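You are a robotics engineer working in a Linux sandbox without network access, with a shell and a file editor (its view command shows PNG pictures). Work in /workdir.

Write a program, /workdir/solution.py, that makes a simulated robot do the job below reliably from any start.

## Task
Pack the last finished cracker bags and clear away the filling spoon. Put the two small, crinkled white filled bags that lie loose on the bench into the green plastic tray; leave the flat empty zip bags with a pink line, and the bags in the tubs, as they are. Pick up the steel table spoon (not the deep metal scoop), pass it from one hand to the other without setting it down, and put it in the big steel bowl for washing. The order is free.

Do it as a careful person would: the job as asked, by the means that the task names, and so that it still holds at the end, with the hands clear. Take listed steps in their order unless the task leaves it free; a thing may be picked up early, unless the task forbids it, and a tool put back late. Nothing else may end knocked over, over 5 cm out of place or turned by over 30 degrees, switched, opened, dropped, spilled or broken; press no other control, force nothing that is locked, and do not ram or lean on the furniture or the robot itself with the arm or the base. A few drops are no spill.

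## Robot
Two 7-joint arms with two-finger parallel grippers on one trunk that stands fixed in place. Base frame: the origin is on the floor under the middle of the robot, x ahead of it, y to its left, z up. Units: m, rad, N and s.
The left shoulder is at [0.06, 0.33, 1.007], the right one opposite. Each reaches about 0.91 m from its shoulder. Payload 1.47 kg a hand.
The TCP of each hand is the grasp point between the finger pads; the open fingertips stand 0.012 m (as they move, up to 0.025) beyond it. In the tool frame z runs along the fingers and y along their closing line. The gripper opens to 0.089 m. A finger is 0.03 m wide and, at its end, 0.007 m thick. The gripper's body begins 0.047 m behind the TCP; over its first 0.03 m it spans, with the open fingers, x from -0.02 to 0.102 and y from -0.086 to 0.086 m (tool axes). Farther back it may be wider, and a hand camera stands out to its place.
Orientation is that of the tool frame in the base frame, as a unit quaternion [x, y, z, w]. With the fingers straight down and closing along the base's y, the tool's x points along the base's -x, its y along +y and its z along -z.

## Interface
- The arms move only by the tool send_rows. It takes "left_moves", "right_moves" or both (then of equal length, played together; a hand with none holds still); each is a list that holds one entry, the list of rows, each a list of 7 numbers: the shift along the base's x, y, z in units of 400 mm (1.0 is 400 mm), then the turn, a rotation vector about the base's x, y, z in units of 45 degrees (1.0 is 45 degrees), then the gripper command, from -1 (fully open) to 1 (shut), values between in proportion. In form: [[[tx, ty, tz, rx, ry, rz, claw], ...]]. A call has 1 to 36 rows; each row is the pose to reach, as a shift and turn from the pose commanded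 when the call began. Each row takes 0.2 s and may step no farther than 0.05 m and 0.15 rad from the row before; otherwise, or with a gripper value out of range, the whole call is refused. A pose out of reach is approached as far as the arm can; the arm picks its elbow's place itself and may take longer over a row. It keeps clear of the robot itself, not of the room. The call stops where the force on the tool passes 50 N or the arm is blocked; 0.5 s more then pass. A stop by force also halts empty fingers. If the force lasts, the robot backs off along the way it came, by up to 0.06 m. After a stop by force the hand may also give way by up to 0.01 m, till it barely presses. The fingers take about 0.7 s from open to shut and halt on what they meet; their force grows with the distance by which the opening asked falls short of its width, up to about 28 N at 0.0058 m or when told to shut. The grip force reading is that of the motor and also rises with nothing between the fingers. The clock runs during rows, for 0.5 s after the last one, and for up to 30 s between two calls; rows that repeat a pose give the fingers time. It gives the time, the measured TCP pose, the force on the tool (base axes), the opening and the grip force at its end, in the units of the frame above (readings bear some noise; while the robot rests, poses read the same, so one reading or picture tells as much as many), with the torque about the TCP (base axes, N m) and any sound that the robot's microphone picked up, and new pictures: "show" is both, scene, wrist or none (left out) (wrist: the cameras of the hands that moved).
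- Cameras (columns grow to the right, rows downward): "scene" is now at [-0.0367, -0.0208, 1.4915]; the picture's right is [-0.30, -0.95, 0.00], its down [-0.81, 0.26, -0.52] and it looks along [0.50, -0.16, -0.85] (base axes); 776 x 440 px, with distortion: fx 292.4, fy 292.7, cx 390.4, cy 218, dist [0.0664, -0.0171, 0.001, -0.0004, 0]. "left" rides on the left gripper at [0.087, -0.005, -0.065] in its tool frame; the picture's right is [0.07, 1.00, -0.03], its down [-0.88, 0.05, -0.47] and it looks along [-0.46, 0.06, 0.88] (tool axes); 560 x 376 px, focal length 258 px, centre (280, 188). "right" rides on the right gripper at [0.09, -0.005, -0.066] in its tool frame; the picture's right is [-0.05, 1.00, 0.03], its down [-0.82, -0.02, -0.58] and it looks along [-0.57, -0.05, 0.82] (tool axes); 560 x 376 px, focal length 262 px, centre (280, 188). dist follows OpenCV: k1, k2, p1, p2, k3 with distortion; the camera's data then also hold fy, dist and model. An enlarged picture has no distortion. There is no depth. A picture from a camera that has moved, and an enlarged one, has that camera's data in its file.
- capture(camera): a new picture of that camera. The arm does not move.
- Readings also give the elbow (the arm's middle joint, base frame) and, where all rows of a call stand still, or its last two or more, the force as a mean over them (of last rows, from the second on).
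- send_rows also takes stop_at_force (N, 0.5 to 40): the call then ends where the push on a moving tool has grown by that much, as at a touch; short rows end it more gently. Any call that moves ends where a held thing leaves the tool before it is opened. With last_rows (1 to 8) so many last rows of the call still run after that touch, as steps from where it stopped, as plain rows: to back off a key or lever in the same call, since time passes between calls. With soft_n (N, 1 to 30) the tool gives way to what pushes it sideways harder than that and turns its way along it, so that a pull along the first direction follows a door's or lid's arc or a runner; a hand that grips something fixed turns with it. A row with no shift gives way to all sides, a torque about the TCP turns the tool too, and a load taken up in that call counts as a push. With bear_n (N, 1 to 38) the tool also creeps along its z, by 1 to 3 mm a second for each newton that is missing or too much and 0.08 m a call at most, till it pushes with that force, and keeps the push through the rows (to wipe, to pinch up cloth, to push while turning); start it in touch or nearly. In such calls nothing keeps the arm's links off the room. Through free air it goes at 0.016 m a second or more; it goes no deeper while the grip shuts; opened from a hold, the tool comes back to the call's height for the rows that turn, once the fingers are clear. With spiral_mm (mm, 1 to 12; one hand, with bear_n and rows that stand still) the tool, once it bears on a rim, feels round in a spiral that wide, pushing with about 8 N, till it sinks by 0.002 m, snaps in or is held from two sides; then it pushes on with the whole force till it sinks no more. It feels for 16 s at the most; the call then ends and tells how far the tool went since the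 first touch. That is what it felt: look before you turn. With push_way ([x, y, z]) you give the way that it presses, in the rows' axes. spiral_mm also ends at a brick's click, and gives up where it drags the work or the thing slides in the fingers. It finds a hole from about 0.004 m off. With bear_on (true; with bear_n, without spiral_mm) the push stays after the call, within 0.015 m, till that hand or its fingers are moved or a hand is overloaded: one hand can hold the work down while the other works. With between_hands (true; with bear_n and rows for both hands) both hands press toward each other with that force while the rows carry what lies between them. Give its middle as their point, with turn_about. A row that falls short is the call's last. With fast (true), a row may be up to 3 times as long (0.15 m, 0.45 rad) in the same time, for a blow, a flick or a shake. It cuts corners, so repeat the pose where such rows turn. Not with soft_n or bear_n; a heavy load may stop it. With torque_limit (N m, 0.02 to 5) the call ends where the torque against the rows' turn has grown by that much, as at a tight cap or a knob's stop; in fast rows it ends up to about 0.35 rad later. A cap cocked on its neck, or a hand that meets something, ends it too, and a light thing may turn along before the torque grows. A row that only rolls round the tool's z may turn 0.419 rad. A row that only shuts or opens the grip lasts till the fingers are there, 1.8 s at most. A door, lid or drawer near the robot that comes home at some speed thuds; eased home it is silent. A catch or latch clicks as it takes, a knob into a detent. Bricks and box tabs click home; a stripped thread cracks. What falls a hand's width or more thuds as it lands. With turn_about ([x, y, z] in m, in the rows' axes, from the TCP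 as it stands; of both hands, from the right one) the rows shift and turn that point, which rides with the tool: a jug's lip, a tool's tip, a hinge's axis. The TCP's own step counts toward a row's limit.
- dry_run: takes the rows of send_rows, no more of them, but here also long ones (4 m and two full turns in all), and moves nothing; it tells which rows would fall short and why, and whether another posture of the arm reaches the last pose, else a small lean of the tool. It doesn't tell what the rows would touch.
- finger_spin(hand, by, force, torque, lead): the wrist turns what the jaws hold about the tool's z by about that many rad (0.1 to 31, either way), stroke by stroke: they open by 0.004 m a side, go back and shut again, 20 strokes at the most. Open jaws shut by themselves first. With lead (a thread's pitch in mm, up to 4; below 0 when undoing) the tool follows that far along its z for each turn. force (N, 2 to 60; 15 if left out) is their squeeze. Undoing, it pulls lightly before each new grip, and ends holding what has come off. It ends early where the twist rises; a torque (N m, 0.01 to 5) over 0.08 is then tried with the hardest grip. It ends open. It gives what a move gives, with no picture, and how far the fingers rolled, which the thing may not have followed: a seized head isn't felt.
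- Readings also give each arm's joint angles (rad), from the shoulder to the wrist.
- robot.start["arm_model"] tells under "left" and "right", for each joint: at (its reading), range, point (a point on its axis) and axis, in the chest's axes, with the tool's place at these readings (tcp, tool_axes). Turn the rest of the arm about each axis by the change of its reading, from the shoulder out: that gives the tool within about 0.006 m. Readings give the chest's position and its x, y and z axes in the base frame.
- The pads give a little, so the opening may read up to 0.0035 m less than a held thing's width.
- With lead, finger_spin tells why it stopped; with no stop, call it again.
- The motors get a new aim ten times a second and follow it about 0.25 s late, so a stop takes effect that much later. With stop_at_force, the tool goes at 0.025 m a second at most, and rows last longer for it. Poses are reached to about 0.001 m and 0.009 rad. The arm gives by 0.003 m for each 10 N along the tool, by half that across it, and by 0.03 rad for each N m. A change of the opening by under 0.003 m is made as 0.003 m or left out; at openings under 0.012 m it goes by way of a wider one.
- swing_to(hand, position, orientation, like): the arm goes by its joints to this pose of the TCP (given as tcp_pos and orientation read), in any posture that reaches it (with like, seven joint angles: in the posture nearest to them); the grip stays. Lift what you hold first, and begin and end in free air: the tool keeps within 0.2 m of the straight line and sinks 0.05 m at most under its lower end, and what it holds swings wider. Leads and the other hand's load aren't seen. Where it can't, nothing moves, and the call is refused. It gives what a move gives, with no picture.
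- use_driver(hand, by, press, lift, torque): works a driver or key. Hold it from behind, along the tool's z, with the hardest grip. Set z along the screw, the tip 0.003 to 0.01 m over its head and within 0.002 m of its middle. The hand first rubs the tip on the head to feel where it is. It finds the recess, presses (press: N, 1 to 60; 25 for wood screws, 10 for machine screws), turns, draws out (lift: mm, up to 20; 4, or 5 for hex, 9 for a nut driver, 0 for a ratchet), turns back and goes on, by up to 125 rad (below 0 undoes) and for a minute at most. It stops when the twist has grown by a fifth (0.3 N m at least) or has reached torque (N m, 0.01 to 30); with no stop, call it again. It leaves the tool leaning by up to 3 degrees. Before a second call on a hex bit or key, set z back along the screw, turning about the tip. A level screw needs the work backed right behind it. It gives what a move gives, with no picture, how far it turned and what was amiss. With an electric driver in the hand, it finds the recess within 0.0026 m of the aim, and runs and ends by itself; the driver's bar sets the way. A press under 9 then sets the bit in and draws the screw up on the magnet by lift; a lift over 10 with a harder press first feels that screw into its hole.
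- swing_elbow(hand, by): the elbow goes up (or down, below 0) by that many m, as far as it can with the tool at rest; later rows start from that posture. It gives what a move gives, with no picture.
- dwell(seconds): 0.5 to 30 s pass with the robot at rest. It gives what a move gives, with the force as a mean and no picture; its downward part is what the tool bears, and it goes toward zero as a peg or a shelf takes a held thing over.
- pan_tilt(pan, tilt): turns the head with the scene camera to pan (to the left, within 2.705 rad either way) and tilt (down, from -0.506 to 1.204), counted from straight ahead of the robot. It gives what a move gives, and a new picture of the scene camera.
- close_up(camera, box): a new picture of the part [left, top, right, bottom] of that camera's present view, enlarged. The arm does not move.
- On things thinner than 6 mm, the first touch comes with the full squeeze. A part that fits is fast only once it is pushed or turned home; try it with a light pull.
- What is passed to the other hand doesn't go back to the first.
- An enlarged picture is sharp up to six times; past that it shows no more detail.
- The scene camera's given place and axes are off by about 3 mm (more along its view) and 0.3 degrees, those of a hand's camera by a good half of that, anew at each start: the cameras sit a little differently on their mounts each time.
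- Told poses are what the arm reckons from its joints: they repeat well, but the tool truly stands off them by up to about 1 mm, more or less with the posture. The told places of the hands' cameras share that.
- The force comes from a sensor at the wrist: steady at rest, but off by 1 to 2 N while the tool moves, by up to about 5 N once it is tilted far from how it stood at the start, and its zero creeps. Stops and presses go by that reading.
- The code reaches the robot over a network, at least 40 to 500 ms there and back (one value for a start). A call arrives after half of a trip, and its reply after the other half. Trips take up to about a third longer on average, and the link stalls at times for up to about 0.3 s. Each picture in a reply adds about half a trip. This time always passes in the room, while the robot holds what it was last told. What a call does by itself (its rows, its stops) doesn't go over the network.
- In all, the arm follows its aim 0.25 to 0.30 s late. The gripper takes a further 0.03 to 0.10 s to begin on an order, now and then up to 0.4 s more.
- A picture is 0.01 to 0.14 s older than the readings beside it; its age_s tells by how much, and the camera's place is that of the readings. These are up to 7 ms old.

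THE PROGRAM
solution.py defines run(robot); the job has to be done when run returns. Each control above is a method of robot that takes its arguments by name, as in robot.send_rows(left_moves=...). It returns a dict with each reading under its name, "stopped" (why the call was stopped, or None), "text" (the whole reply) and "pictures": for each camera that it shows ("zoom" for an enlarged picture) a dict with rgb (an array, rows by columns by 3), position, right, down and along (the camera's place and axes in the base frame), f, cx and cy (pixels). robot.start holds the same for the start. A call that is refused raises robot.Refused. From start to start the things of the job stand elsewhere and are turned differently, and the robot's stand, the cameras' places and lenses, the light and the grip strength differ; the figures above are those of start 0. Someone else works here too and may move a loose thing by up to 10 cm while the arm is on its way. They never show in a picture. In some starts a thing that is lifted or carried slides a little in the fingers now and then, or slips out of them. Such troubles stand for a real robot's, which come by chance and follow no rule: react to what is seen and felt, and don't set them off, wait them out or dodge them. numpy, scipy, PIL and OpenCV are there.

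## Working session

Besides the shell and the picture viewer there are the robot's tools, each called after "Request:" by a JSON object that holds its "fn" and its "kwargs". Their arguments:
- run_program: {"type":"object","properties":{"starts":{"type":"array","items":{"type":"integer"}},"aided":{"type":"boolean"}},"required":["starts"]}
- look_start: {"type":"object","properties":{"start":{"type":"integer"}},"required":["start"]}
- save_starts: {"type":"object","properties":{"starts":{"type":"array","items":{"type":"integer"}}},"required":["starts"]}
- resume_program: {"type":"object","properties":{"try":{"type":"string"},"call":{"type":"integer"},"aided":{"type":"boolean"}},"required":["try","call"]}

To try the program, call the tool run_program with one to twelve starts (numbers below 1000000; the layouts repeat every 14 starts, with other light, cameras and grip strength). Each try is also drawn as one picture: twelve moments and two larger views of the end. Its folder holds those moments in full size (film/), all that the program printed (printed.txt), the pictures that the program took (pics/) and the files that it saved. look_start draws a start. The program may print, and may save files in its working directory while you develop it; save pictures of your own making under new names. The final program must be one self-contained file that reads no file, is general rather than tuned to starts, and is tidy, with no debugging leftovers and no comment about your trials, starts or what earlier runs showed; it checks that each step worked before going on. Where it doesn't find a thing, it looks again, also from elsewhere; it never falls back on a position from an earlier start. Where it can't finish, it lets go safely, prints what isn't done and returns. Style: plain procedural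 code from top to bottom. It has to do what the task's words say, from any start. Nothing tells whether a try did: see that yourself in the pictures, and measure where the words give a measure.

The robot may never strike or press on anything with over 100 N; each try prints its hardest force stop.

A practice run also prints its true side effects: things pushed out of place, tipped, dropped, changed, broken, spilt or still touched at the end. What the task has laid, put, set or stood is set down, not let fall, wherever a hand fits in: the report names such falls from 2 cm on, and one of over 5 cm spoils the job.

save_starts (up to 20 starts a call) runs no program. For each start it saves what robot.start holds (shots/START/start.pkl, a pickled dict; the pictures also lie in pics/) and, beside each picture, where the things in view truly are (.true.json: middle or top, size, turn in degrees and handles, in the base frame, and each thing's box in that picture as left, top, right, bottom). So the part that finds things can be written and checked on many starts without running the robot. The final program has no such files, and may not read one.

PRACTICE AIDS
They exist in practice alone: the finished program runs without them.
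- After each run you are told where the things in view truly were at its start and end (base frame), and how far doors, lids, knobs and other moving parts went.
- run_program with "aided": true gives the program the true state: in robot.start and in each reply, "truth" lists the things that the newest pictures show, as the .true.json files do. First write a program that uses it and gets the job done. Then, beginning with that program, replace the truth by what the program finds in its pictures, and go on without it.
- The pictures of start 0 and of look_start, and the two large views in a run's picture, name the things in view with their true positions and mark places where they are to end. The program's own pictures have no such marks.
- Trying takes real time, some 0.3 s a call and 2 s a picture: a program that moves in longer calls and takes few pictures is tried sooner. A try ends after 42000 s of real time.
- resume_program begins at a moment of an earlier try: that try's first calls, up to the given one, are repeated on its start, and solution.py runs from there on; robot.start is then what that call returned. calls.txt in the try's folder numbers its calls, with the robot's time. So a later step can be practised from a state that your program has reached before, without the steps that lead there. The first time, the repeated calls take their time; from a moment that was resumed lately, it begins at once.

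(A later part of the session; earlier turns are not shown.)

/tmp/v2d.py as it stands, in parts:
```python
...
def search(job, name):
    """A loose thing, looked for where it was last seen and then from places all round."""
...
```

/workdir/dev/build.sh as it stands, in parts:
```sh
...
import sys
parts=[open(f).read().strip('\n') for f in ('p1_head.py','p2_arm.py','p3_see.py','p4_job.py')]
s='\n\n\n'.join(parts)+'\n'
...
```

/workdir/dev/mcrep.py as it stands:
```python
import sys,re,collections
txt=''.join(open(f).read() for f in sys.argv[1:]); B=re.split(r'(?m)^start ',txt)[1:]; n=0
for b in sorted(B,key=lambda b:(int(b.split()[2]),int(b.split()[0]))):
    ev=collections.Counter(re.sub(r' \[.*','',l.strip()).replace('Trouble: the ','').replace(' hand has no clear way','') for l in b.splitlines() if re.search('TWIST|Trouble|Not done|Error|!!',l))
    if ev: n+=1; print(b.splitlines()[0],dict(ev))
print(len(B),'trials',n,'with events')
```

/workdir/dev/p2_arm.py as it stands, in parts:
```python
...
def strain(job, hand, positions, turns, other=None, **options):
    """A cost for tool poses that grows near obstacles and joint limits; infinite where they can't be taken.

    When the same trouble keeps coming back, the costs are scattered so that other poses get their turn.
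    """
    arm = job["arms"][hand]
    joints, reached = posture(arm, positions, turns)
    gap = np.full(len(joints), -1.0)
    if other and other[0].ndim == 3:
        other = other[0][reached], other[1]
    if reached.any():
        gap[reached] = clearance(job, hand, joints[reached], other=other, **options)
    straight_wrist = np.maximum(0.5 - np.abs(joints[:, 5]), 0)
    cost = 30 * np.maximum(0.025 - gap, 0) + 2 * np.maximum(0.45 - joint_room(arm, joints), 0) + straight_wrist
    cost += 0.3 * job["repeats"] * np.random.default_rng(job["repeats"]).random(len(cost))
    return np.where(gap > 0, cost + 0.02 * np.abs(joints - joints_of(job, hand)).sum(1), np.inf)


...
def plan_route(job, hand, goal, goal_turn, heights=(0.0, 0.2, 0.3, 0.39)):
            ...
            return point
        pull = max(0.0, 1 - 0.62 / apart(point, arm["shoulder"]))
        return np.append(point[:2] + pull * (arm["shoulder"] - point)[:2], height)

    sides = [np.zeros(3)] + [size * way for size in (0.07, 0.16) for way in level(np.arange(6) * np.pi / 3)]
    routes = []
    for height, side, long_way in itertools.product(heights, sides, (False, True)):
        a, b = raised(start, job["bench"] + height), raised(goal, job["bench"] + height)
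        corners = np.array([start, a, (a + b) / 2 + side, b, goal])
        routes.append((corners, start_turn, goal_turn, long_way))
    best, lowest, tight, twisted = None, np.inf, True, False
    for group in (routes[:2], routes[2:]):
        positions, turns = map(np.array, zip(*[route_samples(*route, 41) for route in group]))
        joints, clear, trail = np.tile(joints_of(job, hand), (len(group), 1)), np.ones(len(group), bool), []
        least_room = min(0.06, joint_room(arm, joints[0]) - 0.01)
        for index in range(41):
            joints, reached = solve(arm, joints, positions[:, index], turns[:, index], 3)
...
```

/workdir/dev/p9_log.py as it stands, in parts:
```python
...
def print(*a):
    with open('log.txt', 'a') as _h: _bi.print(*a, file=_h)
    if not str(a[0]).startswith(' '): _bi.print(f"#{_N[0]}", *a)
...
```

```bash
cd /workdir/dev; export OMP_NUM_THREADS=1 OPENBLAS_NUM_THREADS=1; cat build.sh; python - <<'E'
s=open('p2_arm.py').read()
a="corners = np.array([start, a, (a + b) / 2 + side, b, goal])"
assert a in s
s=s.replace(a,"corners = np.array([start, a + side / 3, (a + b) / 2 + side, b, goal])")
a="straight_wrist = np.maximum(0.5 - np.abs(joints[:, 5]), 0)"
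assert a in s
s=s.replace(a,"straight_wrist = np.maximum(0.5 - joints[:, 5], 0)")
open('p2_arm.py','w').write(s)
E
./build.sh final; cp ../solution.py /tmp/v3.py; SRC=/tmp/v3.py timeout 500 python mc.py 88 104 114 231 | grep -E 'start|Trouble|TWIST|!!|Not done|rows'; cat /tmp/bash_jobs.1000/1c7458b7deb3/rc; python mcrep.py /tmp/mc2?.txt
```

```text
#!/bin/bash
cd /workdir/dev
python - "$@" <<'PY'
import sys
parts=[open(f).read().strip('\n') for f in ('p1_head.py','p2_arm.py','p3_see.py','p4_job.py')]
s='\n\n\n'.join(parts)+'\n'
open('clean.py','w').write(s)
if 'final' not in sys.argv: s+=open('p9_log.py').read()
for a in sys.argv[1:]:
    if a.endswith('.py'): s+=open(a).read()
open('../solution.py','w').write(s); compile(s,'solution.py','exec'); print(len(s.splitlines()),'lines')
PY
1456 lines
start 88 layout 4 spun 2
  rows 651 min gap -0.022 ['clear_spoon', 'fetch_spoon', 'hand_over', 'let_go', 'set_grip', 'set_grip'] 13.2s
start 104 layout 6 spoon 2
  rows 643 min gap -0.022 ['clear_spoon', 'fetch_spoon', 'hand_over', 'let_go', 'set_grip', 'set_grip'] 13.0s
start 114 layout 2 spoon 2
   !! unreachable right [0.342, -0.026, 0.747] [0.41, 0.29, 0.38, 2.45, -0.26, 0.43, 3.06]
   !! unreachable right [0.342, -0.026, 0.744] [0.41, 0.3, 0.38, 2.45, -0.27, 0.43, 3.07]
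   !! unreachable right [0.342, -0.026, 0.741] [0.42, 0.31, 0.37, 2.44, -0.28, 0.42, 3.07]
   !! unreachable right [0.342, -0.026, 0.738] [0.42, 0.32, 0.36, 2.44, -0.28, 0.41, 3.08]
   !! unreachable right [0.342, -0.026, 0.741] [0.42, 0.31, 0.37, 2.44, -0.28, 0.42, 3.07]
   !! unreachable right [0.342, -0.026, 0.741] [0.42, 0.31, 0.37, 2.44, -0.28, 0.42, 3.07]
   !! unreachable right [0.342, -0.026, 0.741] [0.42, 0.31, 0.37, 2.44, -0.28, 0.42, 3.07]
  rows 679 min gap -0.022 ['clear_spoon', 'fetch_spoon', 'hand_over', 'let_go', 'set_grip', 'set_grip'] 13.7s
start 231 layout 7 plain 2
  TWIST right to a viewpoint [2.3, -0.7, -2.1, 0.0, -0.6, -0.0, 0.3]
  TWIST right to a viewpoint [2.4, -1.2, -2.0, -0.1, -0.8, 0.3, 0.3]
  rows 691 min gap -0.022 ['clear_spoon', 'fetch_spoon', 'hand_over', 'let_go', 'set_grip', 'set_grip'] 13.7s
114 layout 2 spoon 2 {'!! unreachable right': 7}
325 layout 3 bag 2 {'right to the bag.': 12, 'Not done: the two bags were not both seen to be in the tray.': 1}
88 layout 4 spun 2 {'left to the bowl.': 2}
104 layout 6 spoon 2 {'TWIST left to the spoon': 1, 'TWIST left to the bowl': 1, 'left to its resting place.': 3, 'Not done: the hands are not both empty and at rest.': 1}
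231 layout 7 plain 2 {'TWIST right to a viewpoint': 2}
279 layout 13 bag 2 {'right to the bag.': 12, 'Not done: the two bags were not both seen to be in the tray.': 1}
324 trials 6 with eventscat: /tmp/bash_jobs.1000/1c7458b7deb3/rc: No such file or directory
```

```bash
cd /workdir/dev; export OMP_NUM_THREADS=1 OPENBLAS_NUM_THREADS=1; ls ../ ; ls -d ../*/0[2-3]* | wc -l; cat $(ls -d ../*/0[0-3]*/printed.txt) | grep -E 'Trouble|Not done' | sed 's/^ *[0-9.]* *//' | sort | uniq -c | sort -rn | head -40; SRC=/tmp/v3.py timeout 500 python mc.py -v 325 | cut -c1-220 | sed -n 1,30p
```

```text
dev
lay.py
mont.py
pics
runs
shots
solution.py
start0
132
      4 Trouble: the spoon is not where it seemed to be.
      4 Trouble: the bowl is no longer to be seen.
      3 Trouble: the right hand doesn't have the spoon by its neck.
      2 Trouble: the right hand's move ended early (stopped in row 6 (right hand): the held thing left the tool; the commanded pose is now the measured one).
      2 Trouble: the left hand has no clear way to the spoon.
      1 Trouble: the spoon is not in the right hand after lifting.
      1 Trouble: the right hand's move ended early (stopped in row 8 (right hand): the held thing left the tool; the commanded pose is now the measured one).
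      1 Trouble: the right hand's move ended early (stopped in row 5 (right hand): the held thing left the tool; the commanded pose is now the measured one).
      1 Trouble: the right hand's move ended early (stopped in row 20 (right hand): the held thing left the tool; the commanded pose is now the measured one).
      1 Trouble: the left hand doesn't have the spoon by its neck.
      1 Trouble: the bag is not where it seemed to be.
      1 Trouble: no loose spoon is to be seen.
      1 Not done: the two bags are not both in the tray.
      1 Not done: the spoon was not seen to be in the bowl.
      1 Not done: the spoon is not in the bowl.
      1 #98 Trouble: the left hand's move ended early (the arm fell short).
      1 #95 Trouble: the right hand's move ended early (stopped in row 6 (right hand): the held thing left the tool; the commanded pose is now the measured one).
      1 #93 Trouble: the right hand's move ended early (stopped in row 4 (right hand): the held thing left the tool; the commanded pose is now the measured one).
      1 #93 Trouble: the right hand has no clear way to the bag.
      1 #91 Trouble: the right hand's move ended early (stopped in row 6 (right hand): the held thing left the tool; the commanded pose is now the measured one).
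      1 #90 Trouble: the left hand doesn't have the spoon by its neck.
      1 #90 Trouble: a finger came down on the bowl's rim.
      1 #87 Trouble: the right hand's move ended early (stopped in row 5 (right hand): the held thing left the tool; the commanded pose is now the measured one).
      1 #87 Trouble: the left hand's move ended early (stopped in row 5 (left hand): the held thing left the tool; the commanded pose is now the measured one).
      1 #86 Trouble: the left hand has no clear way to the bowl.
      1 #83 Trouble: the left hand's move ended early (stopped in row 5 (left hand): the held thing left the tool; the commanded pose is now the measured one).
      1 #83 Trouble: the left hand met something on its way to the handle.
      1 #83 Trouble: a finger came down on the bowl's rim.
      1 #81 Trouble: the spoon is no longer between the fingers.
      1 #80 Trouble: the right hand doesn't have the spoon by its neck.
      1 #79 Trouble: the right hand doesn't have the spoon by its neck.
      1 #77 Trouble: the left hand has no clear way to the spoon.
      1 #76 Trouble: the right hand's move ended early (stopped in row 6 (right hand): the held thing left the tool; the commanded pose is now the measured one).
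      1 #75 Trouble: the spoon is not where it seemed to be.
      1 #75 Trouble: the left hand doesn't have the spoon by its neck.
      1 #74 Trouble: a finger came down on something.
      1 #72 Trouble: the right hand's move ended early (stopped in row 6 (right hand): the held thing left the tool; the commanded pose is now the measured one).
      1 #72 Trouble: the left hand's move ended early (stopped in row 6 (left hand): the held thing left the tool; the commanded pose is now the measured one).
      1 #70 Trouble: the right hand's move ended early (stopped in row 6 (right hand): the held thing left the tool; the commanded pose is now the measured one).
      1 #67 Trouble: the spoon is not where it seemed to be.
start 325 layout 3 bag 2
      left to its resting place [0.355, 0.536, 1.127] z [0.0, -0.0, -1.0] q [-0.3, -0.4, -0.2, 2.0, -0.1, 1.6, -0.0] rank 0 gap [0.119]
        swing [-0.0, -0.1, 0.1, -0.0, -0.1, 0.0, 0.1] stray [0.0, 0.0, -0.001] 0.003
        swing [-0.8, 0.7, 0.1, -0.0, 0.7, 0.2, -0.5] stray [-0.024, -0.006, 0.034] 0.038
        swing [-0.5, -0.2, 0.8, 0.0, -0.3, -0.1, 0.2] stray [0.005, -0.004, -0.015] 0.042
        swing [-0.7, -0.0, 0.7, 0.0, -0.1, -0.0, 0.0] stray [0.001, -0.0, -0.003] 0.007
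      right to a viewpoint [0.642, -0.134, 1.248] z [0.4, 0.3, -0.9] q [0.3, 0.2, -0.1, 1.1, 0.2, 1.3, -0.5] rank 0 gap [0.211]
      right to a viewpoint [0.85, -0.362, 1.059] z [0.7, 0.2, -0.7] q [-0.0, 0.7, -0.1, 1.1, 0.6, 0.7, -0.8] rank 0 gap [0.195]
      right to its resting place [0.355, -0.537, 1.127] z [-0.0, -0.0, -1.0] q [-0.0, -0.4, -0.4, 2.0, -0.2, 1.6, 0.1] rank 0 gap [0.121]
      left to a viewpoint [0.356, 0.15, 1.075] z [-0.3, -0.4, -0.9] q [0.4, -0.4, -0.2, 2.2, 0.4, 1.5, -1.9] rank 0 gap [0.12]
      left to its resting place [0.355, 0.536, 1.127] z [0.0, -0.0, -1.0] q [-0.4, -0.4, -0.2, 2.0, -0.1, 1.6, -0.0] rank 0 gap [0.119]
      right to a viewpoint [0.549, -0.206, 1.043] z [0.5, 0.2, -0.9] q [0.4, -0.3, -0.2, 2.3, 0.0, 0.6, -0.1] rank 0 gap [0.026]
   FAIL to the bag 1 [0.548, -0.192, 0.895] [ True] [[0.04, 0.61, 0.03, 1.46, 0.43, 1.62, -2.5]] [-0.012] now [0.4, -0.26, -0.16, 2.3, 0.03, 0.59, -0.13] [0.026]
Trouble: the right hand has no clear way to the bag.
      right to a viewpoint [0.549, -0.206, 1.043] z [0.5, 0.2, -0.9] q [0.4, -0.3, -0.2, 2.3, 0.0, 0.6, -0.1] rank 0 gap [0.026]
   FAIL to the bag 1 [0.548, -0.191, 0.895] [ True] [[0.04, 0.61, 0.03, 1.46, 0.44, 1.62, -2.5]] [-0.013] now [0.4, -0.26, -0.16, 2.3, 0.03, 0.59, -0.13] [0.026]
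Trouble: the right hand has no clear way to the bag.
      right to a viewpoint [0.564, -0.202, 1.043] z [0.3, 0.4, -0.9] q [0.6, -0.1, -0.5, 2.1, 0.5, 0.9, -1.2] rank 0 gap [0.038]
   FAIL to the bag 1 [0.548, -0.191, 0.895] [ True] [[0.05, 0.61, 0.03, 1.45, 0.43, 1.63, -2.51]] [-0.014] now [0.59, -0.1, -0.47, 2.06, 0.47, 0.9, -1.18] [0.038]
Trouble: the right hand has no clear way to the bag.
      right to a viewpoint [0.564, -0.205, 1.123] z [0.4, 0.3, -0.9] q [0.5, -0.2, -0.4, 2.0, 0.2, 0.9, -0.6] rank 0 gap [0.094]
   FAIL to the bag 1 [0.547, -0.191, 0.895] [ True] [[0.05, 0.61, 0.03, 1.46, 0.43, 1.63, -2.51]] [-0.014] now [0.55, -0.22, -0.36, 1.99, 0.22, 0.9, -0.62] [0.094]
Trouble: the right hand has no clear way to the bag.
      right to a viewpoint [0.541, -0.203, 1.043] z [0.5, -0.0, -0.9] q [0.3, -0.3, -0.0, 2.3, -0.3, 0.6, 0.5] rank 0 gap [0.022]
   FAIL to the bag 1 [0.549, -0.19, 0.895] [ True] [[0.05, 0.62, 0.03, 1.44, 0.43, 1.63, -2.51]] [-0.015] now [0.34, -0.28, -0.03, 2.3, -0.27, 0.63, 0.48] [0.022]
Trouble: the right hand has no clear way to the bag.
      right to a viewpoint [0.539, -0.205, 1.123] z [0.5, -0.2, -0.9] q [0.3, -0.3, 0.1, 2.0, -0.4, 1.0, 0.9] rank 0 gap [0.088]
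   FAIL to the bag 1 [0.549, -0.191, 0.895] [ True] [[0.04, 0.61, 0.03, 1.45, 0.43, 1.63, -2.5]] [-0.013] now [0.28, -0.25, 0.1, 2.02, -0.38, 1.0, 0.87] [0.088]
Trouble: the right hand has no clear way to the bag.
      right to a viewpoint [0.572, -0.199, 1.123] z [0.3, 0.4, -0.9] q [0.6, -0.1, -0.5, 1.8, 0.4, 1.1, -1.1] rank 0 gap [0.097]
```

```bash
cd /workdir/dev; cat p9_log.py; grep -l 'bag is not where\|bag is not between\|no clear way to the bag' ../runs/*/printed.txt; ls ../runs/038_start140009; grep -n 'bag' ../runs/038_start140009/printed.txt | head -30 | cut -c1-200
```

```text
# ======== development logging (not part of the final program)
import time as _time, traceback as _tb, sys as _sys
_N = [0]
import builtins as _bi
def print(*a):
    with open('log.txt', 'a') as _h: _bi.print(*a, file=_h)
    if not str(a[0]).startswith(' '): _bi.print(f"#{_N[0]}", *a)
def _f(x, n=3): return np.round(np.asarray(x, float), n).tolist()
_TRUTH = {}
def _truth(reply):
    for t in reply.get("truth") or []:
        if t['name'] not in ('small clear tub', 'fresh cracker bag', 'spoon', 'green tray', 'mixing bowl', 'steel mixing bowl') or t['name'] == 'steel mixing bowl' and not t.get('tilt'): continue
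        s = f"{t['name']} {t.get('centre', t.get('top'))} yaw {t.get('yaw')} tilt {t.get('tilt')}"
        if s not in _TRUTH:
            _TRUTH[s] = 1; print("        TRUTH", s)
_command = command
def command(job, name, **arguments):
    _before = dict(job['now'])
    try: reply = _command(job, name, **arguments)
    except Exception as e: print('REFUSED', name, str(e)[:300]); raise
    _N[0] += 1
    who = "<".join(fr.name for fr in _tb.extract_stack()[-2:-9:-1] if fr.name not in ('wrapped', 'play', 'slide', 'follow', 'run', '<module>', '<listcomp>', 'keep_trying'))[:60]
    hands = [h for h in HANDS if h + "_moves" in arguments]
    s = f"  #{_N[0]} t={job['now']['time']:.1f} {name} {arguments.get('camera', '')} [{who}]"
    if name == 'swing_to': h = arguments['hand']; s += f" {h} like {_f(arguments['like'], 1)} elbow {_before[h + '_elbow'][2]} -> {job['now'][h + '_elbow'][2]} tcp moved {_f(np.subtract(job['now'][h + '_tcp_pos'], _before[h + '_tcp_pos']), 4)} q {_f(_before[h + '_joint angles'], 1)} -> {_f(joints_of(job, h), 1)} dt {job['now']['time'] - _before['time']:.1f}"
    for h in hands:
        n = job['now']; s += f" {h[0].upper()} rows {len(arguments[h + '_moves'][0])} p{_f(n[h + '_tcp_pos'], 4)} w{n[h + '_width']} g{n[h + '_grasp_force']} F{n[h + '_contact_force']} q7 {n[h + '_joint angles'][6]} room {joint_room(job['arms'][h], joints_of(job, h)):.2f} gap {clearance(job, h, joints_of(job, h)[None], into_bowl=True)[0]:.3f}"
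    if reply.get("stopped"): s += " STOP " + reply["stopped"][:160]
    for k in reply:
        if 'sound' in k or 'heard' in k: s += f" {k}={reply[k]}"
    print(s); _truth(reply)
    return reply
def _wrap(name, show):
    fn = globals()[name]
    def wrapped(*a, **k):
        t0 = _time.process_time(); r = fn(*a, **k)
        print(f"      {name} ({_time.process_time() - t0:.1f}s):", show(r, a)); return r
    globals()[name] = wrapped
_hits = lambda r, a: [(_f(h['place'][:2]), round(float(np.degrees(h['yaw']))), round(h['score'], 2)) for h in r]
_thing = lambda r, a: r and {k: (_f(v) if v is not None and not isinstance(v, str) else v) for k, v in r.items()}
_wrap('find_loose', lambda r, a: (a[1], _hits(r, a))); _wrap('new_edges_in_bowl', lambda r, a: round(r, 5)); _wrap('find_bowl', _thing); _wrap('find_tray', _thing)
_wrap('find_tubs', lambda r, a: [_thing(t, a) for t in r]); _wrap('fit_spoon_in_fingers', lambda r, a: (round(r[0], 2), 'sag', round(float(np.degrees(np.arcsin(r[1][1][2, 0])))), 'pinch', _f(r[1][0] + 0.012 * r[1][1][:, 2])))
_wrap('white_in_fingers', lambda r, a: round(float(r), 2)); _wrap('lowest_fingertip', lambda r, a: round(r, 4)); _wrap('count_packed', lambda r, a: (r, len(a[0]['packed']))); _wrap('covered_in_tray', lambda r, a: round(len(r) / 634, 2))
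_wrap('plan_handover', lambda r, a: (int(np.isfinite(r[-1]).sum()), round(r[-1].min(), 2)))
_wrap('fit_rim', lambda r, a: (round(r[0], 2), _f(r[1]), round(float(r[2]), 3)))
_run = run
def run(robot):
    _truth(robot.start); t0 = _time.process_time()
    try: _run(robot)
    except Exception as e: print(' ' + _tb.format_exc()); print('CRASH', repr(e)[:200])
    print("cpu", round(_time.process_time() - t0, 1))
import pickle as _pk, copy as _copy
_make_view = make_view
def make_view(job, picture):
    state = {k: _copy.deepcopy(v) for k, v in job.items() if k not in ('robot', 'now')}
    state['now'] = {k: v for k, v in job['now'].items() if k not in ('pictures', 'arm_model')}
    who = [fr.name for fr in _tb.extract_stack()[-2:-9:-1]]
    cam = 'scene' if picture['rgb'].shape[1] > 700 else min(HANDS, key=lambda h: np.linalg.norm(pose_of(job, h)[0] - picture['position']))
    _pk.dump({'job': state, 'picture': {**picture, 'rgb': np.clip(picture['rgb'], 0, 255).round().astype(np.uint8)}, 'who': who, 'cam': cam}, open(f"v{_N[0]:03d}_{cam}.pkl", 'wb'))
    return _make_view(job, picture)
../runs/006_start0/printed.txt
../runs/008_start6/printed.txt
../runs/008_start8/printed.txt
../runs/022_start97/printed.txt
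../runs/025_start213/printed.txt
../runs/039_start13/printed.txt
calls.txt
film
film.png
log.txt
pics
printed.txt
solution.py
v000_left.pkl
v000_right.pkl
v000_scene.pkl
v004_right.pkl
v006_right.pkl
v010_left.pkl
v013_right.pkl
v017_right.pkl
v019_right.pkl
v023_right.pkl
v026_right.pkl
v028_right.pkl
v036_right.pkl
v038_right.pkl
v041_right.pkl
v043_right.pkl
v047_right.pkl
v050_right.pkl
v052_right.pkl
v061_right.pkl
v063_right.pkl
v067_right.pkl
v069_right.pkl
v073_right.pkl
v075_right.pkl
v079_right.pkl
v097_scene.pkl
v101_scene.pkl
v105_scene.pkl
v111_right.pkl
v113_right.pkl
v115_right.pkl
v119_right.pkl
v121_right.pkl
v127_right.pkl
v139_left.pkl
v144_left.pkl
```

```bash
cd /workdir/dev; for r in 022_start97 025_start213 039_start13; do echo == $r; cat ../runs/$r/printed.txt | head -8 | cut -c1-200; grep "find_loose.*bag" ../runs/$r/log.txt | head -9 | cut -c1-200; done; python - <<'E'
import glob,re,ast,numpy as np
n=0;cnt={'bag':0,'spoon':0}
for f in sorted(glob.glob('../runs/0[1-3]*/log.txt')):
    L=open(f).read().splitlines(); n+=1
    for name in ('bag','spoon'):
        seen=[]
        for l in L:
            if 'held thing left' in l: break
            m=re.search(r"find_loose \(.*?\): (\('%s'.*)"%name,l)
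            if not m: continue
            try: hits=ast.literal_eval(m.group(1))[1]
            except Exception: continue
            for p,y,s in hits:
                if s>0.8 and all(np.hypot(p[0]-q[0],p[1]-q[1])>0.02 for q,_ in seen): seen.append((p,y))
        if len(seen)>{'bag':2,'spoon':1}[name]: print(f.split('/')[2],name,seen); cnt[name]+=1
print(n,cnt)
E
```

```text
== 022_start97
#93 Trouble: the right hand has no clear way to the bag.
#131 Trouble: no loose bag is to be seen.
#131 Not done: the two bags were not both seen to be in the tray.
#164 cpu 69.7
      find_loose (0.9s): ('bag', [([0.654, 0.1], 14, 0.87), ([0.717, 0.002], 133, 0.77)])
      find_loose (0.6s): ('bag', [])
      find_loose (0.9s): ('bag', [([0.722, 0.002], 133, 0.89)])
      find_loose (0.5s): ('bag', [([0.657, 0.098], 14, 0.93), ([0.72, 0.0], 133, 0.91)])
      find_loose (0.4s): ('bag', [([0.657, 0.098], 14, 0.95), ([0.718, 0.0], 132, 0.92)])
      find_loose (0.3s): ('bag', [([0.657, 0.098], 14, 0.95), ([0.718, 0.002], 133, 0.91)])
      find_loose (0.4s): ('bag', [([0.72, 0.0], 133, 0.91)])
      find_loose (0.3s): ('bag', [([0.717, 0.0], 132, 0.94)])
      find_loose (0.2s): ('bag', [([0.717, 0.0], 132, 0.94)])
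== 025_start213
Trouble: the bag is not where it seemed to be.
== 039_start13
#25 fail the right hand has no clear way to the bag
#29 fail the right hand has no clear way to the bag
#33 rank 2
#36 rank 1
#39 rank 1
#46 rank 5
#47 fail the right hand has no clear way to the bag
#48 rank 10
      find_loose (0.7s): ('bag', [([0.657, 0.104], 14, 0.89), ([0.72, 0.006], 133, 0.82)])
      find_loose (0.6s): ('bag', [])
      find_loose (0.7s): ('bag', [([0.722, 0.003], 133, 0.94)])
010_start12 spoon [([0.34, -0.148], 168), ([0.756, -0.238], 182)]
010_start5 spoon [([0.39, -0.13], 7), ([0.427, -0.077], 15)]
010_start8 spoon [([0.345, 0.009], 116), ([0.375, 0.022], 278)]
010_start9 spoon [([0.396, -0.195], 346), ([0.446, -0.144], 268)]
011_start16 spoon [([0.37, -0.048], 245), ([0.379, -0.006], 242), ([0.535, -0.129], 98)]
015_start26 spoon [([0.351, -0.143], 168), ([0.403, -0.115], 172)]
015_start53 spoon [([0.286, 0.526], 46), ([0.26, 0.591], 49)]
018_start66 bag [([0.23, 0.648], 3), ([0.368, 0.695], 162), ([0.346, 0.702], 163)]
018_start66 spoon [([0.181, 0.83], 48), ([0.192, 0.751], 46)]
020_start109 spoon [([0.289, 0.53], 45), ([0.346, 0.522], 48), ([0.388, 0.514], 44)]
020_start69 spoon [([0.508, 0.063], 319), ([0.586, 0.02], 314)]
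021_start12 spoon [([0.342, -0.148], 168), ([0.754, -0.239], 182)]
021_start2 spoon [([0.361, -0.056], 246), ([0.337, -0.243], 176)]
022_start69 spoon [([0.505, 0.063], 319), ([0.597, 0.032], 308)]
022_start83 spoon [([0.518, 0.065], 319), ([0.597, 0.072], 312)]
023_start10 bag [([0.369, 0.693], 162), ([0.229, 0.648], 3), ([0.39, 0.584], 122)]
023_start7 bag [([0.498, 0.096], 151), ([0.622, 0.024], 143), ([0.706, -0.18], 150)]
034_start31034 spoon [([0.179, 0.832], 49), ([0.156, 0.759], 33)]
037_start90009 spoon [([0.352, -0.278], 9), ([0.405, -0.215], 159)]
038_start140009 spoon [([0.4, -0.195], 343), ([0.447, -0.105], 160)]
038_start140012 spoon [([0.347, -0.147], 168), ([0.407, -0.105], 175)]
038_start140017 spoon [([0.354, -0.267], 5), ([0.313, -0.206], 356)]
122 {'bag': 3, 'spoon': 19}grep: ../runs/025_start213/log.txt: No such file or directory
```

```bash
cd /workdir/dev; export OMP_NUM_THREADS=1 OPENBLAS_NUM_THREADS=1; kill -- -$(cat /tmp/bash_jobs.1000/1c7458b7deb3/pid) 2>/dev/null; ./build.sh final; awk 'length>120{print FILENAME": "FNR}' ../solution.py; python - <<'E'
import ast,re,collections
s=open('../solution.py').read(); t=ast.parse(s)
names=[n.name for n in t.body if isinstance(n,(ast.FunctionDef,ast.ClassDef))]
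for n in t.body:
    if isinstance(n,ast.Assign):
        names+=[x.id for x in ast.walk(n.targets[0]) if isinstance(x,ast.Name)]
print([n for n in names if len(re.findall(r'\b'+n+r'\b',s))<2], [n for n,c in collections.Counter(names).items() if c>1])
for f in t.body:
    if isinstance(f,ast.FunctionDef):
        st={x.id for x in ast.walk(f) if isinstance(x,ast.Name) and isinstance(x.ctx,ast.Store)}|{a.arg for a in f.args.args}
        ld={x.id for x in ast.walk(f) if isinstance(x,ast.Name) and isinstance(x.ctx,ast.Load)}
        if st-ld-{'_'}: print(f.name,'unused',st-ld-{'_'})
        if st&set(names): print(f.name,'shadows',st&set(names))
E
cp ../solution.py /tmp/v3.py; cmp ../solution.py clean.py
(SRC=/tmp/v3.py nohup python mc.py $(seq 400 2 567) > /tmp/mc3a.txt 2>&1 &) ; (SRC=/tmp/v3.py nohup python mc.py $(seq 401 2 567) > /tmp/mc3b.txt 2>&1 &) ; sleep 1; echo started
```

```text
1456 lines
['run'] []
started
```

Request:
{"fn": "run_program", "kwargs": {"starts": [280000,280001,280002,280003,280004,280005,280006,280007,280008,280009,280010,280011]}}

```text
start 280000: the program ran to its end; ended at 268 s after 95 calls; force stops 0; side effects: none; picture: runs/040_start280000/film.png
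truly, at the start (base frame, m): fresh cracker bag middle [0.439, -0.039, 0.733], turned 15.0 degrees; green tray top [0.894, -0.175, 0.727], turned -1.0 degrees; fresh cracker bag middle [0.545, -0.049, 0.733], turned -91.0 degrees; spoon middle [0.428, -0.177, 0.732], turned -13.0 degrees; mixing bowl top [0.393, 0.162, 0.727], turned -13.0 degrees; mixed cracker bag middle [0.569, 0.117, 0.888], turned -78.0 degrees; mixed cracker bag middle [0.589, 0.184, 0.911], turned -111.0 degrees; mixed cracker bag middle [0.627, 0.092, 0.92], turned 153.0 degrees; mixed cracker bag middle [0.626, 0.124, 0.911], turned -92.0 degrees; steel mixing bowl middle [0.393, 0.162, 0.785], turned -13.0 degrees; mixed cracker bag middle [0.632, 0.182, 0.917], turned -172.0 degrees; mixed cracker bag middle [0.598, 0.153, 0.863], turned -80.0 degrees; mixed cracker bag middle [0.581, 0.177, 0.854], turned -124.0 degrees; mixed cracker bag middle [0.613, 0.055, 0.876], turned -41.0 degrees; mixed cracker bag middle [0.58, 0.104, 0.823], turned -85.0 degrees; mixed cracker bag middle [0.621, 0.137, 0.843], turned 176.0 degrees
truly, at the end (base frame, m): fresh cracker bag middle [0.801, -0.225, 0.736]; green tray top [0.894, -0.175, 0.727], turned -1.0 degrees; fresh cracker bag middle [0.836, -0.124, 0.735]; spoon middle [0.381, 0.15, 0.771], turned 48.0 degrees; mixing bowl top [0.396, 0.165, 0.727], turned -13.0 degrees

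start 280001: the program ran to its end; ended at 268 s after 102 calls; force stops 0; side effects: none; picture: runs/040_start280001/film.png
truly, at the start (base frame, m): fresh cracker bag middle [0.568, 0.039, 0.726], turned 59.0 degrees; green tray top [0.89, -0.469, 0.72], turned -36.0 degrees; fresh cracker bag middle [0.615, -0.069, 0.726], turned 119.0 degrees; spoon middle [0.43, -0.023, 0.725], turned 146.0 degrees; mixing bowl top [0.718, 0.225, 0.72], turned -59.0 degrees; empty zip bag middle [0.689, -0.207, 0.717], its own corners [[0.651, -0.249, 0.717], [0.712, -0.259, 0.717], [0.726, -0.168, 0.717], [0.665, -0.158, 0.716]], 100% lying open; empty zip bag middle [0.696, -0.191, 0.718], its own corners [[0.667, -0.241, 0.718], [0.729, -0.237, 0.718], [0.724, -0.146, 0.718], [0.663, -0.149, 0.716]], 100% lying open
truly, at the end (base frame, m): fresh cracker bag middle [0.844, -0.386, 0.728]; green tray top [0.89, -0.469, 0.72], turned -36.0 degrees; fresh cracker bag middle [0.784, -0.464, 0.729]; spoon middle [0.709, 0.241, 0.764], turned -59.0 degrees; mixing bowl top [0.72, 0.223, 0.72], turned -59.0 degrees

start 280002: the program ran to its end; ended at 256 s after 99 calls; force stops 0; side effects: none; picture: runs/040_start280002/film.png
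truly, at the start (base frame, m): fresh cracker bag middle [0.489, 0.04, 0.724], turned 5.0 degrees; green tray top [0.932, -0.165, 0.718], turned 0.0 degrees; fresh cracker bag middle [0.535, -0.133, 0.724], turned 37.0 degrees; spoon middle [0.362, -0.06, 0.723], turned -118.0 degrees; mixing bowl top [0.404, 0.254, 0.718], turned 177.0 degrees; mixed cracker bag middle [0.62, 0.187, 0.902], turned -110.0 degrees; mixed cracker bag middle [0.601, 0.12, 0.88], turned -76.0 degrees; mixed cracker bag middle [0.662, 0.186, 0.908], turned -171.0 degrees; mixed cracker bag middle [0.658, 0.128, 0.902], turned -90.0 degrees; mixed cracker bag middle [0.66, 0.096, 0.911], turned 154.0 degrees; mixed cracker bag middle [0.612, 0.18, 0.845], turned -123.0 degrees; steel mixing bowl middle [0.404, 0.254, 0.776], turned 177.0 degrees; mixed cracker bag middle [0.63, 0.156, 0.854], turned -79.0 degrees; mixed cracker bag middle [0.689, 0.231, 0.881], turned -167.0 degrees; mixed cracker bag middle [0.647, 0.059, 0.867], turned -40.0 degrees; mixed cracker bag middle [0.709, 0.107, 0.901], turned 3.0 degrees
truly, at the end (base frame, m): fresh cracker bag middle [0.841, -0.215, 0.727]; green tray top [0.932, -0.165, 0.718], turned 0.0 degrees; fresh cracker bag middle [0.843, -0.111, 0.727]; spoon middle [0.407, 0.259, 0.762], turned -100.0 degrees; mixing bowl top [0.403, 0.249, 0.718], turned 178.0 degrees
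truly, parts that move: kitchen scale tare button slides from 0 (shut) to 2 (open) mm: -0 at the start, -0 to -0 on the way, -0 at the end

start 280003: the program ran to its end; ended at 334 s after 126 calls; force stops 0; side effects: spoon was let fall 3 cm into its place; picture: runs/040_start280003/film.png
truly, at the start (base frame, m): fresh cracker bag middle [0.364, -0.172, 0.737], turned 52.0 degrees; green tray top [0.933, -0.309, 0.731], turned -177.0 degrees; fresh cracker bag middle [0.483, -0.198, 0.737], turned 85.0 degrees; spoon middle [0.352, -0.273, 0.736], turned 9.0 degrees; mixing bowl top [0.347, 0.083, 0.731], turned 99.0 degrees; mixed cracker bag middle [0.536, 0.056, 0.915], turned -115.0 degrees; mixed cracker bag middle [0.552, -0.074, 0.88], turned -45.0 degrees; mixed cracker bag middle [0.578, 0.051, 0.921], turned -176.0 degrees; mixed cracker bag middle [0.511, -0.009, 0.893], turned -81.0 degrees; mixed cracker bag middle [0.568, -0.038, 0.924], turned 150.0 degrees; mixed cracker bag middle [0.569, -0.006, 0.915], turned -95.0 degrees; mixed cracker bag middle [0.616, -0.09, 0.907], turned 56.0 degrees; mixed cracker bag middle [0.579, -0.001, 0.896], turned 148.0 degrees; mixed cracker bag middle [0.527, 0.05, 0.858], turned -128.0 degrees; mixed cracker bag middle [0.543, 0.024, 0.867], turned -83.0 degrees; mixed cracker bag middle [0.635, -0.098, 0.867], turned -167.0 degrees
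truly, at the end (base frame, m): fresh cracker bag middle [0.875, -0.358, 0.739]; green tray top [0.933, -0.309, 0.731], turned -177.0 degrees; fresh cracker bag middle [0.874, -0.268, 0.74]; spoon middle [0.343, -0.275, 0.736], turned 8.0 degrees; mixing bowl top [0.347, 0.083, 0.731], turned 99.0 degrees
Trouble: the spoon is not where it seemed to be.
Trouble: the spoon is not where it seemed to be.
Trouble: the spoon is not where it seemed to be.
Trouble: the right hand's move ended early (stopped in row 6 (right hand): the held thing left the tool; the commanded pose is now the measured one).
Trouble: the spoon is not where it seemed to be.
Trouble: the spoon is not where it seemed to be.
Trouble: the spoon is not where it seemed to be.
Trouble: the spoon is not where it seemed to be.
Not done: the spoon was not seen to be in the bowl.

start 280004: the program ran to its end; ended at 273 s after 101 calls; force stops 0; side effects: none; picture: runs/040_start280004/film.png
truly, at the start (base frame, m): fresh cracker bag middle [0.338, -0.017, 0.733], turned -60.0 degrees; green tray top [0.911, -0.127, 0.727], turned -5.0 degrees; fresh cracker bag middle [0.558, -0.033, 0.733], turned 89.0 degrees; spoon middle [0.42, -0.106, 0.732], turned -180.0 degrees; mixing bowl top [0.393, 0.199, 0.727], turned 4.0 degrees; mixed cracker bag middle [0.573, 0.157, 0.888], turned -77.0 degrees; mixed cracker bag middle [0.593, 0.224, 0.911], turned -111.0 degrees; mixed cracker bag middle [0.631, 0.132, 0.92], turned 154.0 degrees; mixed cracker bag middle [0.631, 0.164, 0.911], turned -91.0 degrees; mixed cracker bag middle [0.635, 0.222, 0.917], turned -172.0 degrees; steel mixing bowl middle [0.393, 0.199, 0.785], turned 4.0 degrees; mixed cracker bag middle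 [0.602, 0.193, 0.863], turned -79.0 degrees; mixed cracker bag middle [0.64, 0.17, 0.892], turned 152.0 degrees; mixed cracker bag middle [0.618, 0.096, 0.876], turned -41.0 degrees; mixed cracker bag middle [0.585, 0.217, 0.854], turned -124.0 degrees; mixed cracker bag middle [0.681, 0.143, 0.91], turned 3.0 degrees
truly, at the end (base frame, m): fresh cracker bag middle [0.847, -0.168, 0.736]; green tray top [0.911, -0.127, 0.727], turned -5.0 degrees; fresh cracker bag middle [0.826, -0.072, 0.736]; spoon middle [0.396, 0.221, 0.771], turned -96.0 degrees; mixing bowl top [0.393, 0.198, 0.727], turned 4.0 degrees; pink bowl middle [0.625, 0.498, 0.783], turned -25.0 degrees

start 280005: the program ran to its end; ended at 301 s after 108 calls; force stops 0; side effects: none; picture: runs/040_start280005/film.png
truly, at the start (base frame, m): fresh cracker bag middle [0.368, -0.048, 0.726], turned 135.0 degrees; green tray top [0.893, -0.125, 0.72], turned 0.0 degrees; fresh cracker bag middle [0.524, -0.03, 0.726], turned 90.0 degrees; spoon middle [0.392, -0.13, 0.725], turned 11.0 degrees; mixing bowl top [0.36, 0.207, 0.72], turned -5.0 degrees; mixed cracker bag middle [0.554, 0.228, 0.904], turned -109.0 degrees; mixed cracker bag middle [0.536, 0.161, 0.881], turned -76.0 degrees; mixed cracker bag middle [0.593, 0.169, 0.904], turned -90.0 degrees; mixed cracker bag middle [0.597, 0.227, 0.91], turned -170.0 degrees; mixed cracker bag middle [0.595, 0.137, 0.913], turned 155.0 degrees; mixed cracker bag middle [0.546, 0.221, 0.847], turned -122.0 degrees; mixed cracker bag middle [0.564, 0.197, 0.856], turned -78.0 degrees; mixed cracker bag middle [0.602, 0.175, 0.885], turned 153.0 degrees; mixed cracker bag middle [0.622, 0.272, 0.883],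 turned -166.0 degrees; mixed cracker bag middle [0.644, 0.149, 0.902], turned 4.0 degrees; mixed cracker bag middle [0.582, 0.1, 0.869], turned -40.0 degrees
truly, at the end (base frame, m): fresh cracker bag middle [0.805, -0.171, 0.728]; green tray top [0.893, -0.125, 0.72], turned 0.0 degrees; fresh cracker bag middle [0.803, -0.081, 0.728]; spoon middle [0.373, 0.225, 0.764], turned -125.0 degrees; mixing bowl top [0.36, 0.207, 0.72], turned -5.0 degrees; mixed cracker bag middle [0.554, 0.228, 0.904], turned -109.0 degrees; pink bowl middle [0.611, 0.535, 0.776], turned 60.0 degrees; mixed cracker bag middle [0.597, 0.227, 0.91], turned -170.0 degrees
Trouble: a finger came down on something.

start 280006: the program ran to its end; ended at 239 s after 94 calls; force stops 0; side effects: none; picture: runs/040_start280006/film.png
truly, at the start (base frame, m): fresh cracker bag middle [0.417, -0.203, 0.721], turned 17.0 degrees; green tray top [0.907, -0.269, 0.715], turned 176.0 degrees; fresh cracker bag middle [0.53, -0.255, 0.721], turned -90.0 degrees; spoon middle [0.33, -0.133, 0.72], turned -91.0 degrees; mixing bowl top [0.426, 0.15, 0.715], turned -7.0 degrees; mixed cracker bag middle [0.591, 0.055, 0.877], turned -83.0 degrees; mixed cracker bag middle [0.618, 0.12, 0.9], turned -117.0 degrees; mixed cracker bag middle [0.647, 0.024, 0.909], turned 147.0 degrees; mixed cracker bag middle [0.649, 0.056, 0.899], turned -97.0 degrees; mixed cracker bag middle [0.66, 0.113, 0.905], turned -178.0 degrees; mixed cracker bag middle [0.624, 0.088, 0.851], turned -85.0 degrees; steel mixing bowl middle [0.426, 0.15, 0.774], turned -7.0 degrees; mixed cracker bag middle [0.609, 0.114, 0.842], turned -130.0 degrees; mixed cracker bag middle [0.659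, 0.061, 0.88], turned 145.0 degrees; mixed cracker bag middle [0.629, -0.011, 0.864], turned -47.0 degrees; mixed cracker bag middle [0.601, 0.041, 0.812], turned -90.0 degrees
truly, at the end (base frame, m): fresh cracker bag middle [0.812, -0.319, 0.724]; green tray top [0.907, -0.269, 0.715], turned 176.0 degrees; fresh cracker bag middle [0.822, -0.218, 0.724]; spoon middle [0.433, 0.175, 0.761], turned -101.0 degrees; mixing bowl top [0.425, 0.149, 0.715], turned -7.0 degrees
truly, parts that move: kitchen scale tare button slides from 0 (shut) to 2 (open) mm: -0 at the start, -0 to -0 on the way, -0 at the end

start 280007: the program ran to its end; ended at 316 s after 114 calls; force stops 0; side effects: none; picture: runs/040_start280007/film.png
truly, at the start (base frame, m): fresh cracker bag middle [0.487, 0.094, 0.721], turned 61.0 degrees; green tray top [0.885, -0.372, 0.715], turned -34.0 degrees; fresh cracker bag middle [0.611, 0.022, 0.721], turned -127.0 degrees; spoon middle [0.445, 0.01, 0.72], turned -24.0 degrees; mixing bowl top [0.653, 0.285, 0.715], turned -38.0 degrees
truly, at the end (base frame, m): fresh cracker bag middle [0.806, -0.381, 0.724]; green tray top [0.885, -0.372, 0.715], turned -34.0 degrees; fresh cracker bag middle [0.862, -0.3, 0.724]; spoon middle [0.648, 0.306, 0.761], turned -53.0 degrees; mixing bowl top [0.653, 0.285, 0.715], turned -38.0 degrees
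Trouble: the spoon is no longer between the fingers.

start 280008: the program ran to its end; ended at 269 s after 100 calls; force stops 0; side effects: none; picture: runs/040_start280008/film.png
truly, at the start (base frame, m): fresh cracker bag middle [0.446, 0.128, 0.735], turned 64.0 degrees; green tray top [0.799, -0.337, 0.729], turned -40.0 degrees; fresh cracker bag middle [0.514, -0.15, 0.735], turned 143.0 degrees; spoon middle [0.354, 0.008, 0.734], turned 117.0 degrees; mixing bowl top [0.65, 0.266, 0.729], turned -42.0 degrees; mixed cracker bag middle [0.766, -0.032, 0.905], turned 20.0 degrees; empty zip bag middle [0.66, -0.168, 0.725], its own corners [[0.627, -0.214, 0.726], [0.688, -0.217, 0.726], [0.693, -0.125, 0.726], [0.632, -0.122, 0.725]], 100% lying open; empty zip bag middle [0.665, -0.151, 0.727], its own corners [[0.641, -0.203, 0.726], [0.703, -0.193, 0.727], [0.689, -0.102, 0.727], [0.628, -0.112, 0.725]], 100% lying open; mixed cracker bag middle [0.727, 0.094, 0.89], turned -116.0 degrees; mixed cracker bag middle [0.777, -0.05, 0.865], turned 158.0 degrees; empty zip bag middle [0.676, -0.136, 0.727], its own corners [[0.731, -0.148, 0.727], [0.71, -0.09, 0.728], [0.624, -0.122, 0.726], [0.645, -0.18, 0.728]], 100% lying open; mixed cracker bag middle [0.723, 0.018, 0.878], turned -80.0 degrees; mixed cracker bag middle [0.757, 0.038, 0.922], turned 114.0 degrees
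truly, at the end (base frame, m): fresh cracker bag middle [0.764, -0.373, 0.738]; green tray top [0.799, -0.337, 0.729], turned -40.0 degrees; fresh cracker bag middle [0.763, -0.246, 0.737]; spoon middle [0.64, 0.284, 0.773], turned -62.0 degrees; mixing bowl top [0.65, 0.265, 0.729], turned -42.0 degrees

start 280009: the program ran to its end; ended at 276 s after 101 calls; force stops 0; side effects: none; picture: runs/040_start280009/film.png
truly, at the start (base frame, m): fresh cracker bag middle [0.382, -0.052, 0.721], turned 66.0 degrees; green tray top [0.878, -0.164, 0.715], turned 3.0 degrees; fresh cracker bag middle [0.528, -0.058, 0.721], turned -88.0 degrees; spoon middle [0.394, -0.193, 0.72], turned -14.0 degrees; mixing bowl top [0.355, 0.149, 0.715], turned -8.0 degrees; mixed cracker bag middle [0.534, 0.105, 0.877], turned -74.0 degrees; mixed cracker bag middle [0.55, 0.173, 0.899], turned -107.0 degrees; mixed cracker bag middle [0.594, 0.083, 0.909], turned 157.0 degrees; mixed cracker bag middle [0.591, 0.116, 0.899], turned -88.0 degrees; mixed cracker bag middle [0.592, 0.173, 0.905], turned -168.0 degrees; mixed cracker bag middle [0.561, 0.142, 0.851], turned -76.0 degrees; mixed cracker bag middle [0.6, 0.122, 0.88], turned 155.0 degrees; mixed cracker bag middle [0.542, 0.166, 0.842], turned -120.0 degrees; mixed cracker bag middle [0.582, 0.046, 0.864], turned -37.0 degrees; mixed cracker bag middle [0.643, 0.097, 0.898], turned 6.0 degrees; steel mixing bowl middle [0.355, 0.149, 0.774], turned -8.0 degrees
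truly, at the end (base frame, m): fresh cracker bag middle [0.792, -0.213, 0.724]; green tray top [0.878, -0.164, 0.715], turned 3.0 degrees; fresh cracker bag middle [0.787, -0.122, 0.724]; spoon middle [0.351, 0.122, 0.761], turned 80.0 degrees; mixing bowl top [0.355, 0.149, 0.715], turned -8.0 degrees

start 280010: the program ran to its end; ended at 324 s after 117 calls; force stops 0; side effects: none; picture: runs/040_start280010/film.png
truly, at the start (base frame, m): fresh cracker bag middle [0.228, 0.648, 0.739], turned 93.0 degrees; green tray top [0.581, 0.376, 0.733], turned -41.0 degrees; fresh cracker bag middle [0.368, 0.693, 0.739], turned 72.0 degrees; spoon middle [0.178, 0.83, 0.738], turned 47.0 degrees
truly, at the end (base frame, m): fresh cracker bag middle [0.615, 0.41, 0.742]; green tray top [0.581, 0.376, 0.733], turned -41.0 degrees; fresh cracker bag middle [0.553, 0.339, 0.742]; spoon middle [0.453, 0.978, 0.778], turned 139.0 degrees; mixing bowl top [0.437, 0.987, 0.733], turned -24.0 degrees; mixed cracker bag middle [0.552, 0.681, 0.909], turned 20.0 degrees; mixed cracker bag middle [0.563, 0.663, 0.87], turned 157.0 degrees; mixed cracker bag middle [0.544, 0.751, 0.927], turned 114.0 degrees; mixed cracker bag middle [0.511, 0.732, 0.882], turned -81.0 degrees; mixed cracker bag middle [0.589, 0.728, 0.916], turned -37.0 degrees; mixed cracker bag middle [0.632, 0.656, 0.913], turned 19.0 degrees; mixed cracker bag middle [0.619, 0.705, 0.926], turned 103.0 degrees; mixed cracker bag middle [0.564, 0.777, 0.917], turned -131.0 degrees; mixed cracker bag middle [0.516, 0.808, 0.895], turned -117.0 degrees; mixed cracker bag middle [0.582, 0.707, 0.844], turned 41.0 degrees; mixed cracker bag middle [0.656, 0.747, 0.941],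 turned -42.0 degrees

start 280011: the program ran to its end; ended at 319 s after 116 calls; force stops 0; side effects: none; picture: runs/040_start280011/film.png
truly, at the start (base frame, m): fresh cracker bag middle [0.446, 0.579, 0.74], turned -47.0 degrees; green tray top [0.705, 0.205, 0.734], turned -39.0 degrees; fresh cracker bag middle [0.488, 0.469, 0.74], turned -45.0 degrees; spoon middle [0.286, 0.53, 0.738], turned 45.0 degrees; mixing bowl top [0.542, 0.804, 0.734], turned -52.0 degrees; mixed cracker bag middle [0.657, 0.579, 0.927], turned 115.0 degrees; mixed cracker bag middle [0.667, 0.509, 0.91], turned 21.0 degrees; mixed cracker bag middle [0.624, 0.559, 0.883], turned -79.0 degrees; mixed cracker bag middle [0.627, 0.635, 0.895], turned -115.0 degrees; mixed cracker bag middle [0.677, 0.605, 0.918], turned -130.0 degrees; mixed cracker bag middle [0.703, 0.557, 0.916], turned -36.0 degrees; mixed cracker bag middle [0.679, 0.492, 0.87], turned 159.0 degrees; mixed cracker bag middle [0.689, 0.573, 0.878], turned -151.0 degrees; mixed cracker bag middle [0.733, 0.535, 0.927], turned 105.0 degrees; mixed cracker bag middle [0.724, 0.547, 0.895], turned -74.0 degrees; mixed cracker bag middle [0.628, 0.618, 0.83], turned -122.0 degrees
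truly, at the end (base frame, m): fresh cracker bag middle [0.74, 0.242, 0.742]; green tray top [0.705, 0.205, 0.734], turned -39.0 degrees; fresh cracker bag middle [0.678, 0.158, 0.742]; spoon middle [0.555, 0.788, 0.778], turned 109.0 degrees; mixing bowl top [0.546, 0.808, 0.734], turned -50.0 degrees; mixed cracker bag middle [0.657, 0.579, 0.927], turned 115.0 degrees; mixed cracker bag middle [0.624, 0.559, 0.883], turned -79.0 degrees; mixed cracker bag middle [0.627, 0.635, 0.895], turned -115.0 degrees; mixed cracker bag middle [0.667, 0.509, 0.91], turned 21.0 degrees; mixed cracker bag middle [0.677, 0.605, 0.918], turned -130.0 degrees; mixed cracker bag middle [0.703, 0.557, 0.916], turned -36.0 degrees; mixed cracker bag middle [0.633, 0.546, 0.832], turned -63.0 degrees; mixed cracker bag middle [0.679, 0.492, 0.87], turned 159.0 degrees; mixed cracker bag middle [0.628, 0.618, 0.83], turned -122.0 degrees; mixed cracker bag middle [0.684, 0.675, 0.918], turned -149.0 degrees; mixed cracker bag middle [0.672, 0.645, 0.87], turned -118.0 degrees
```

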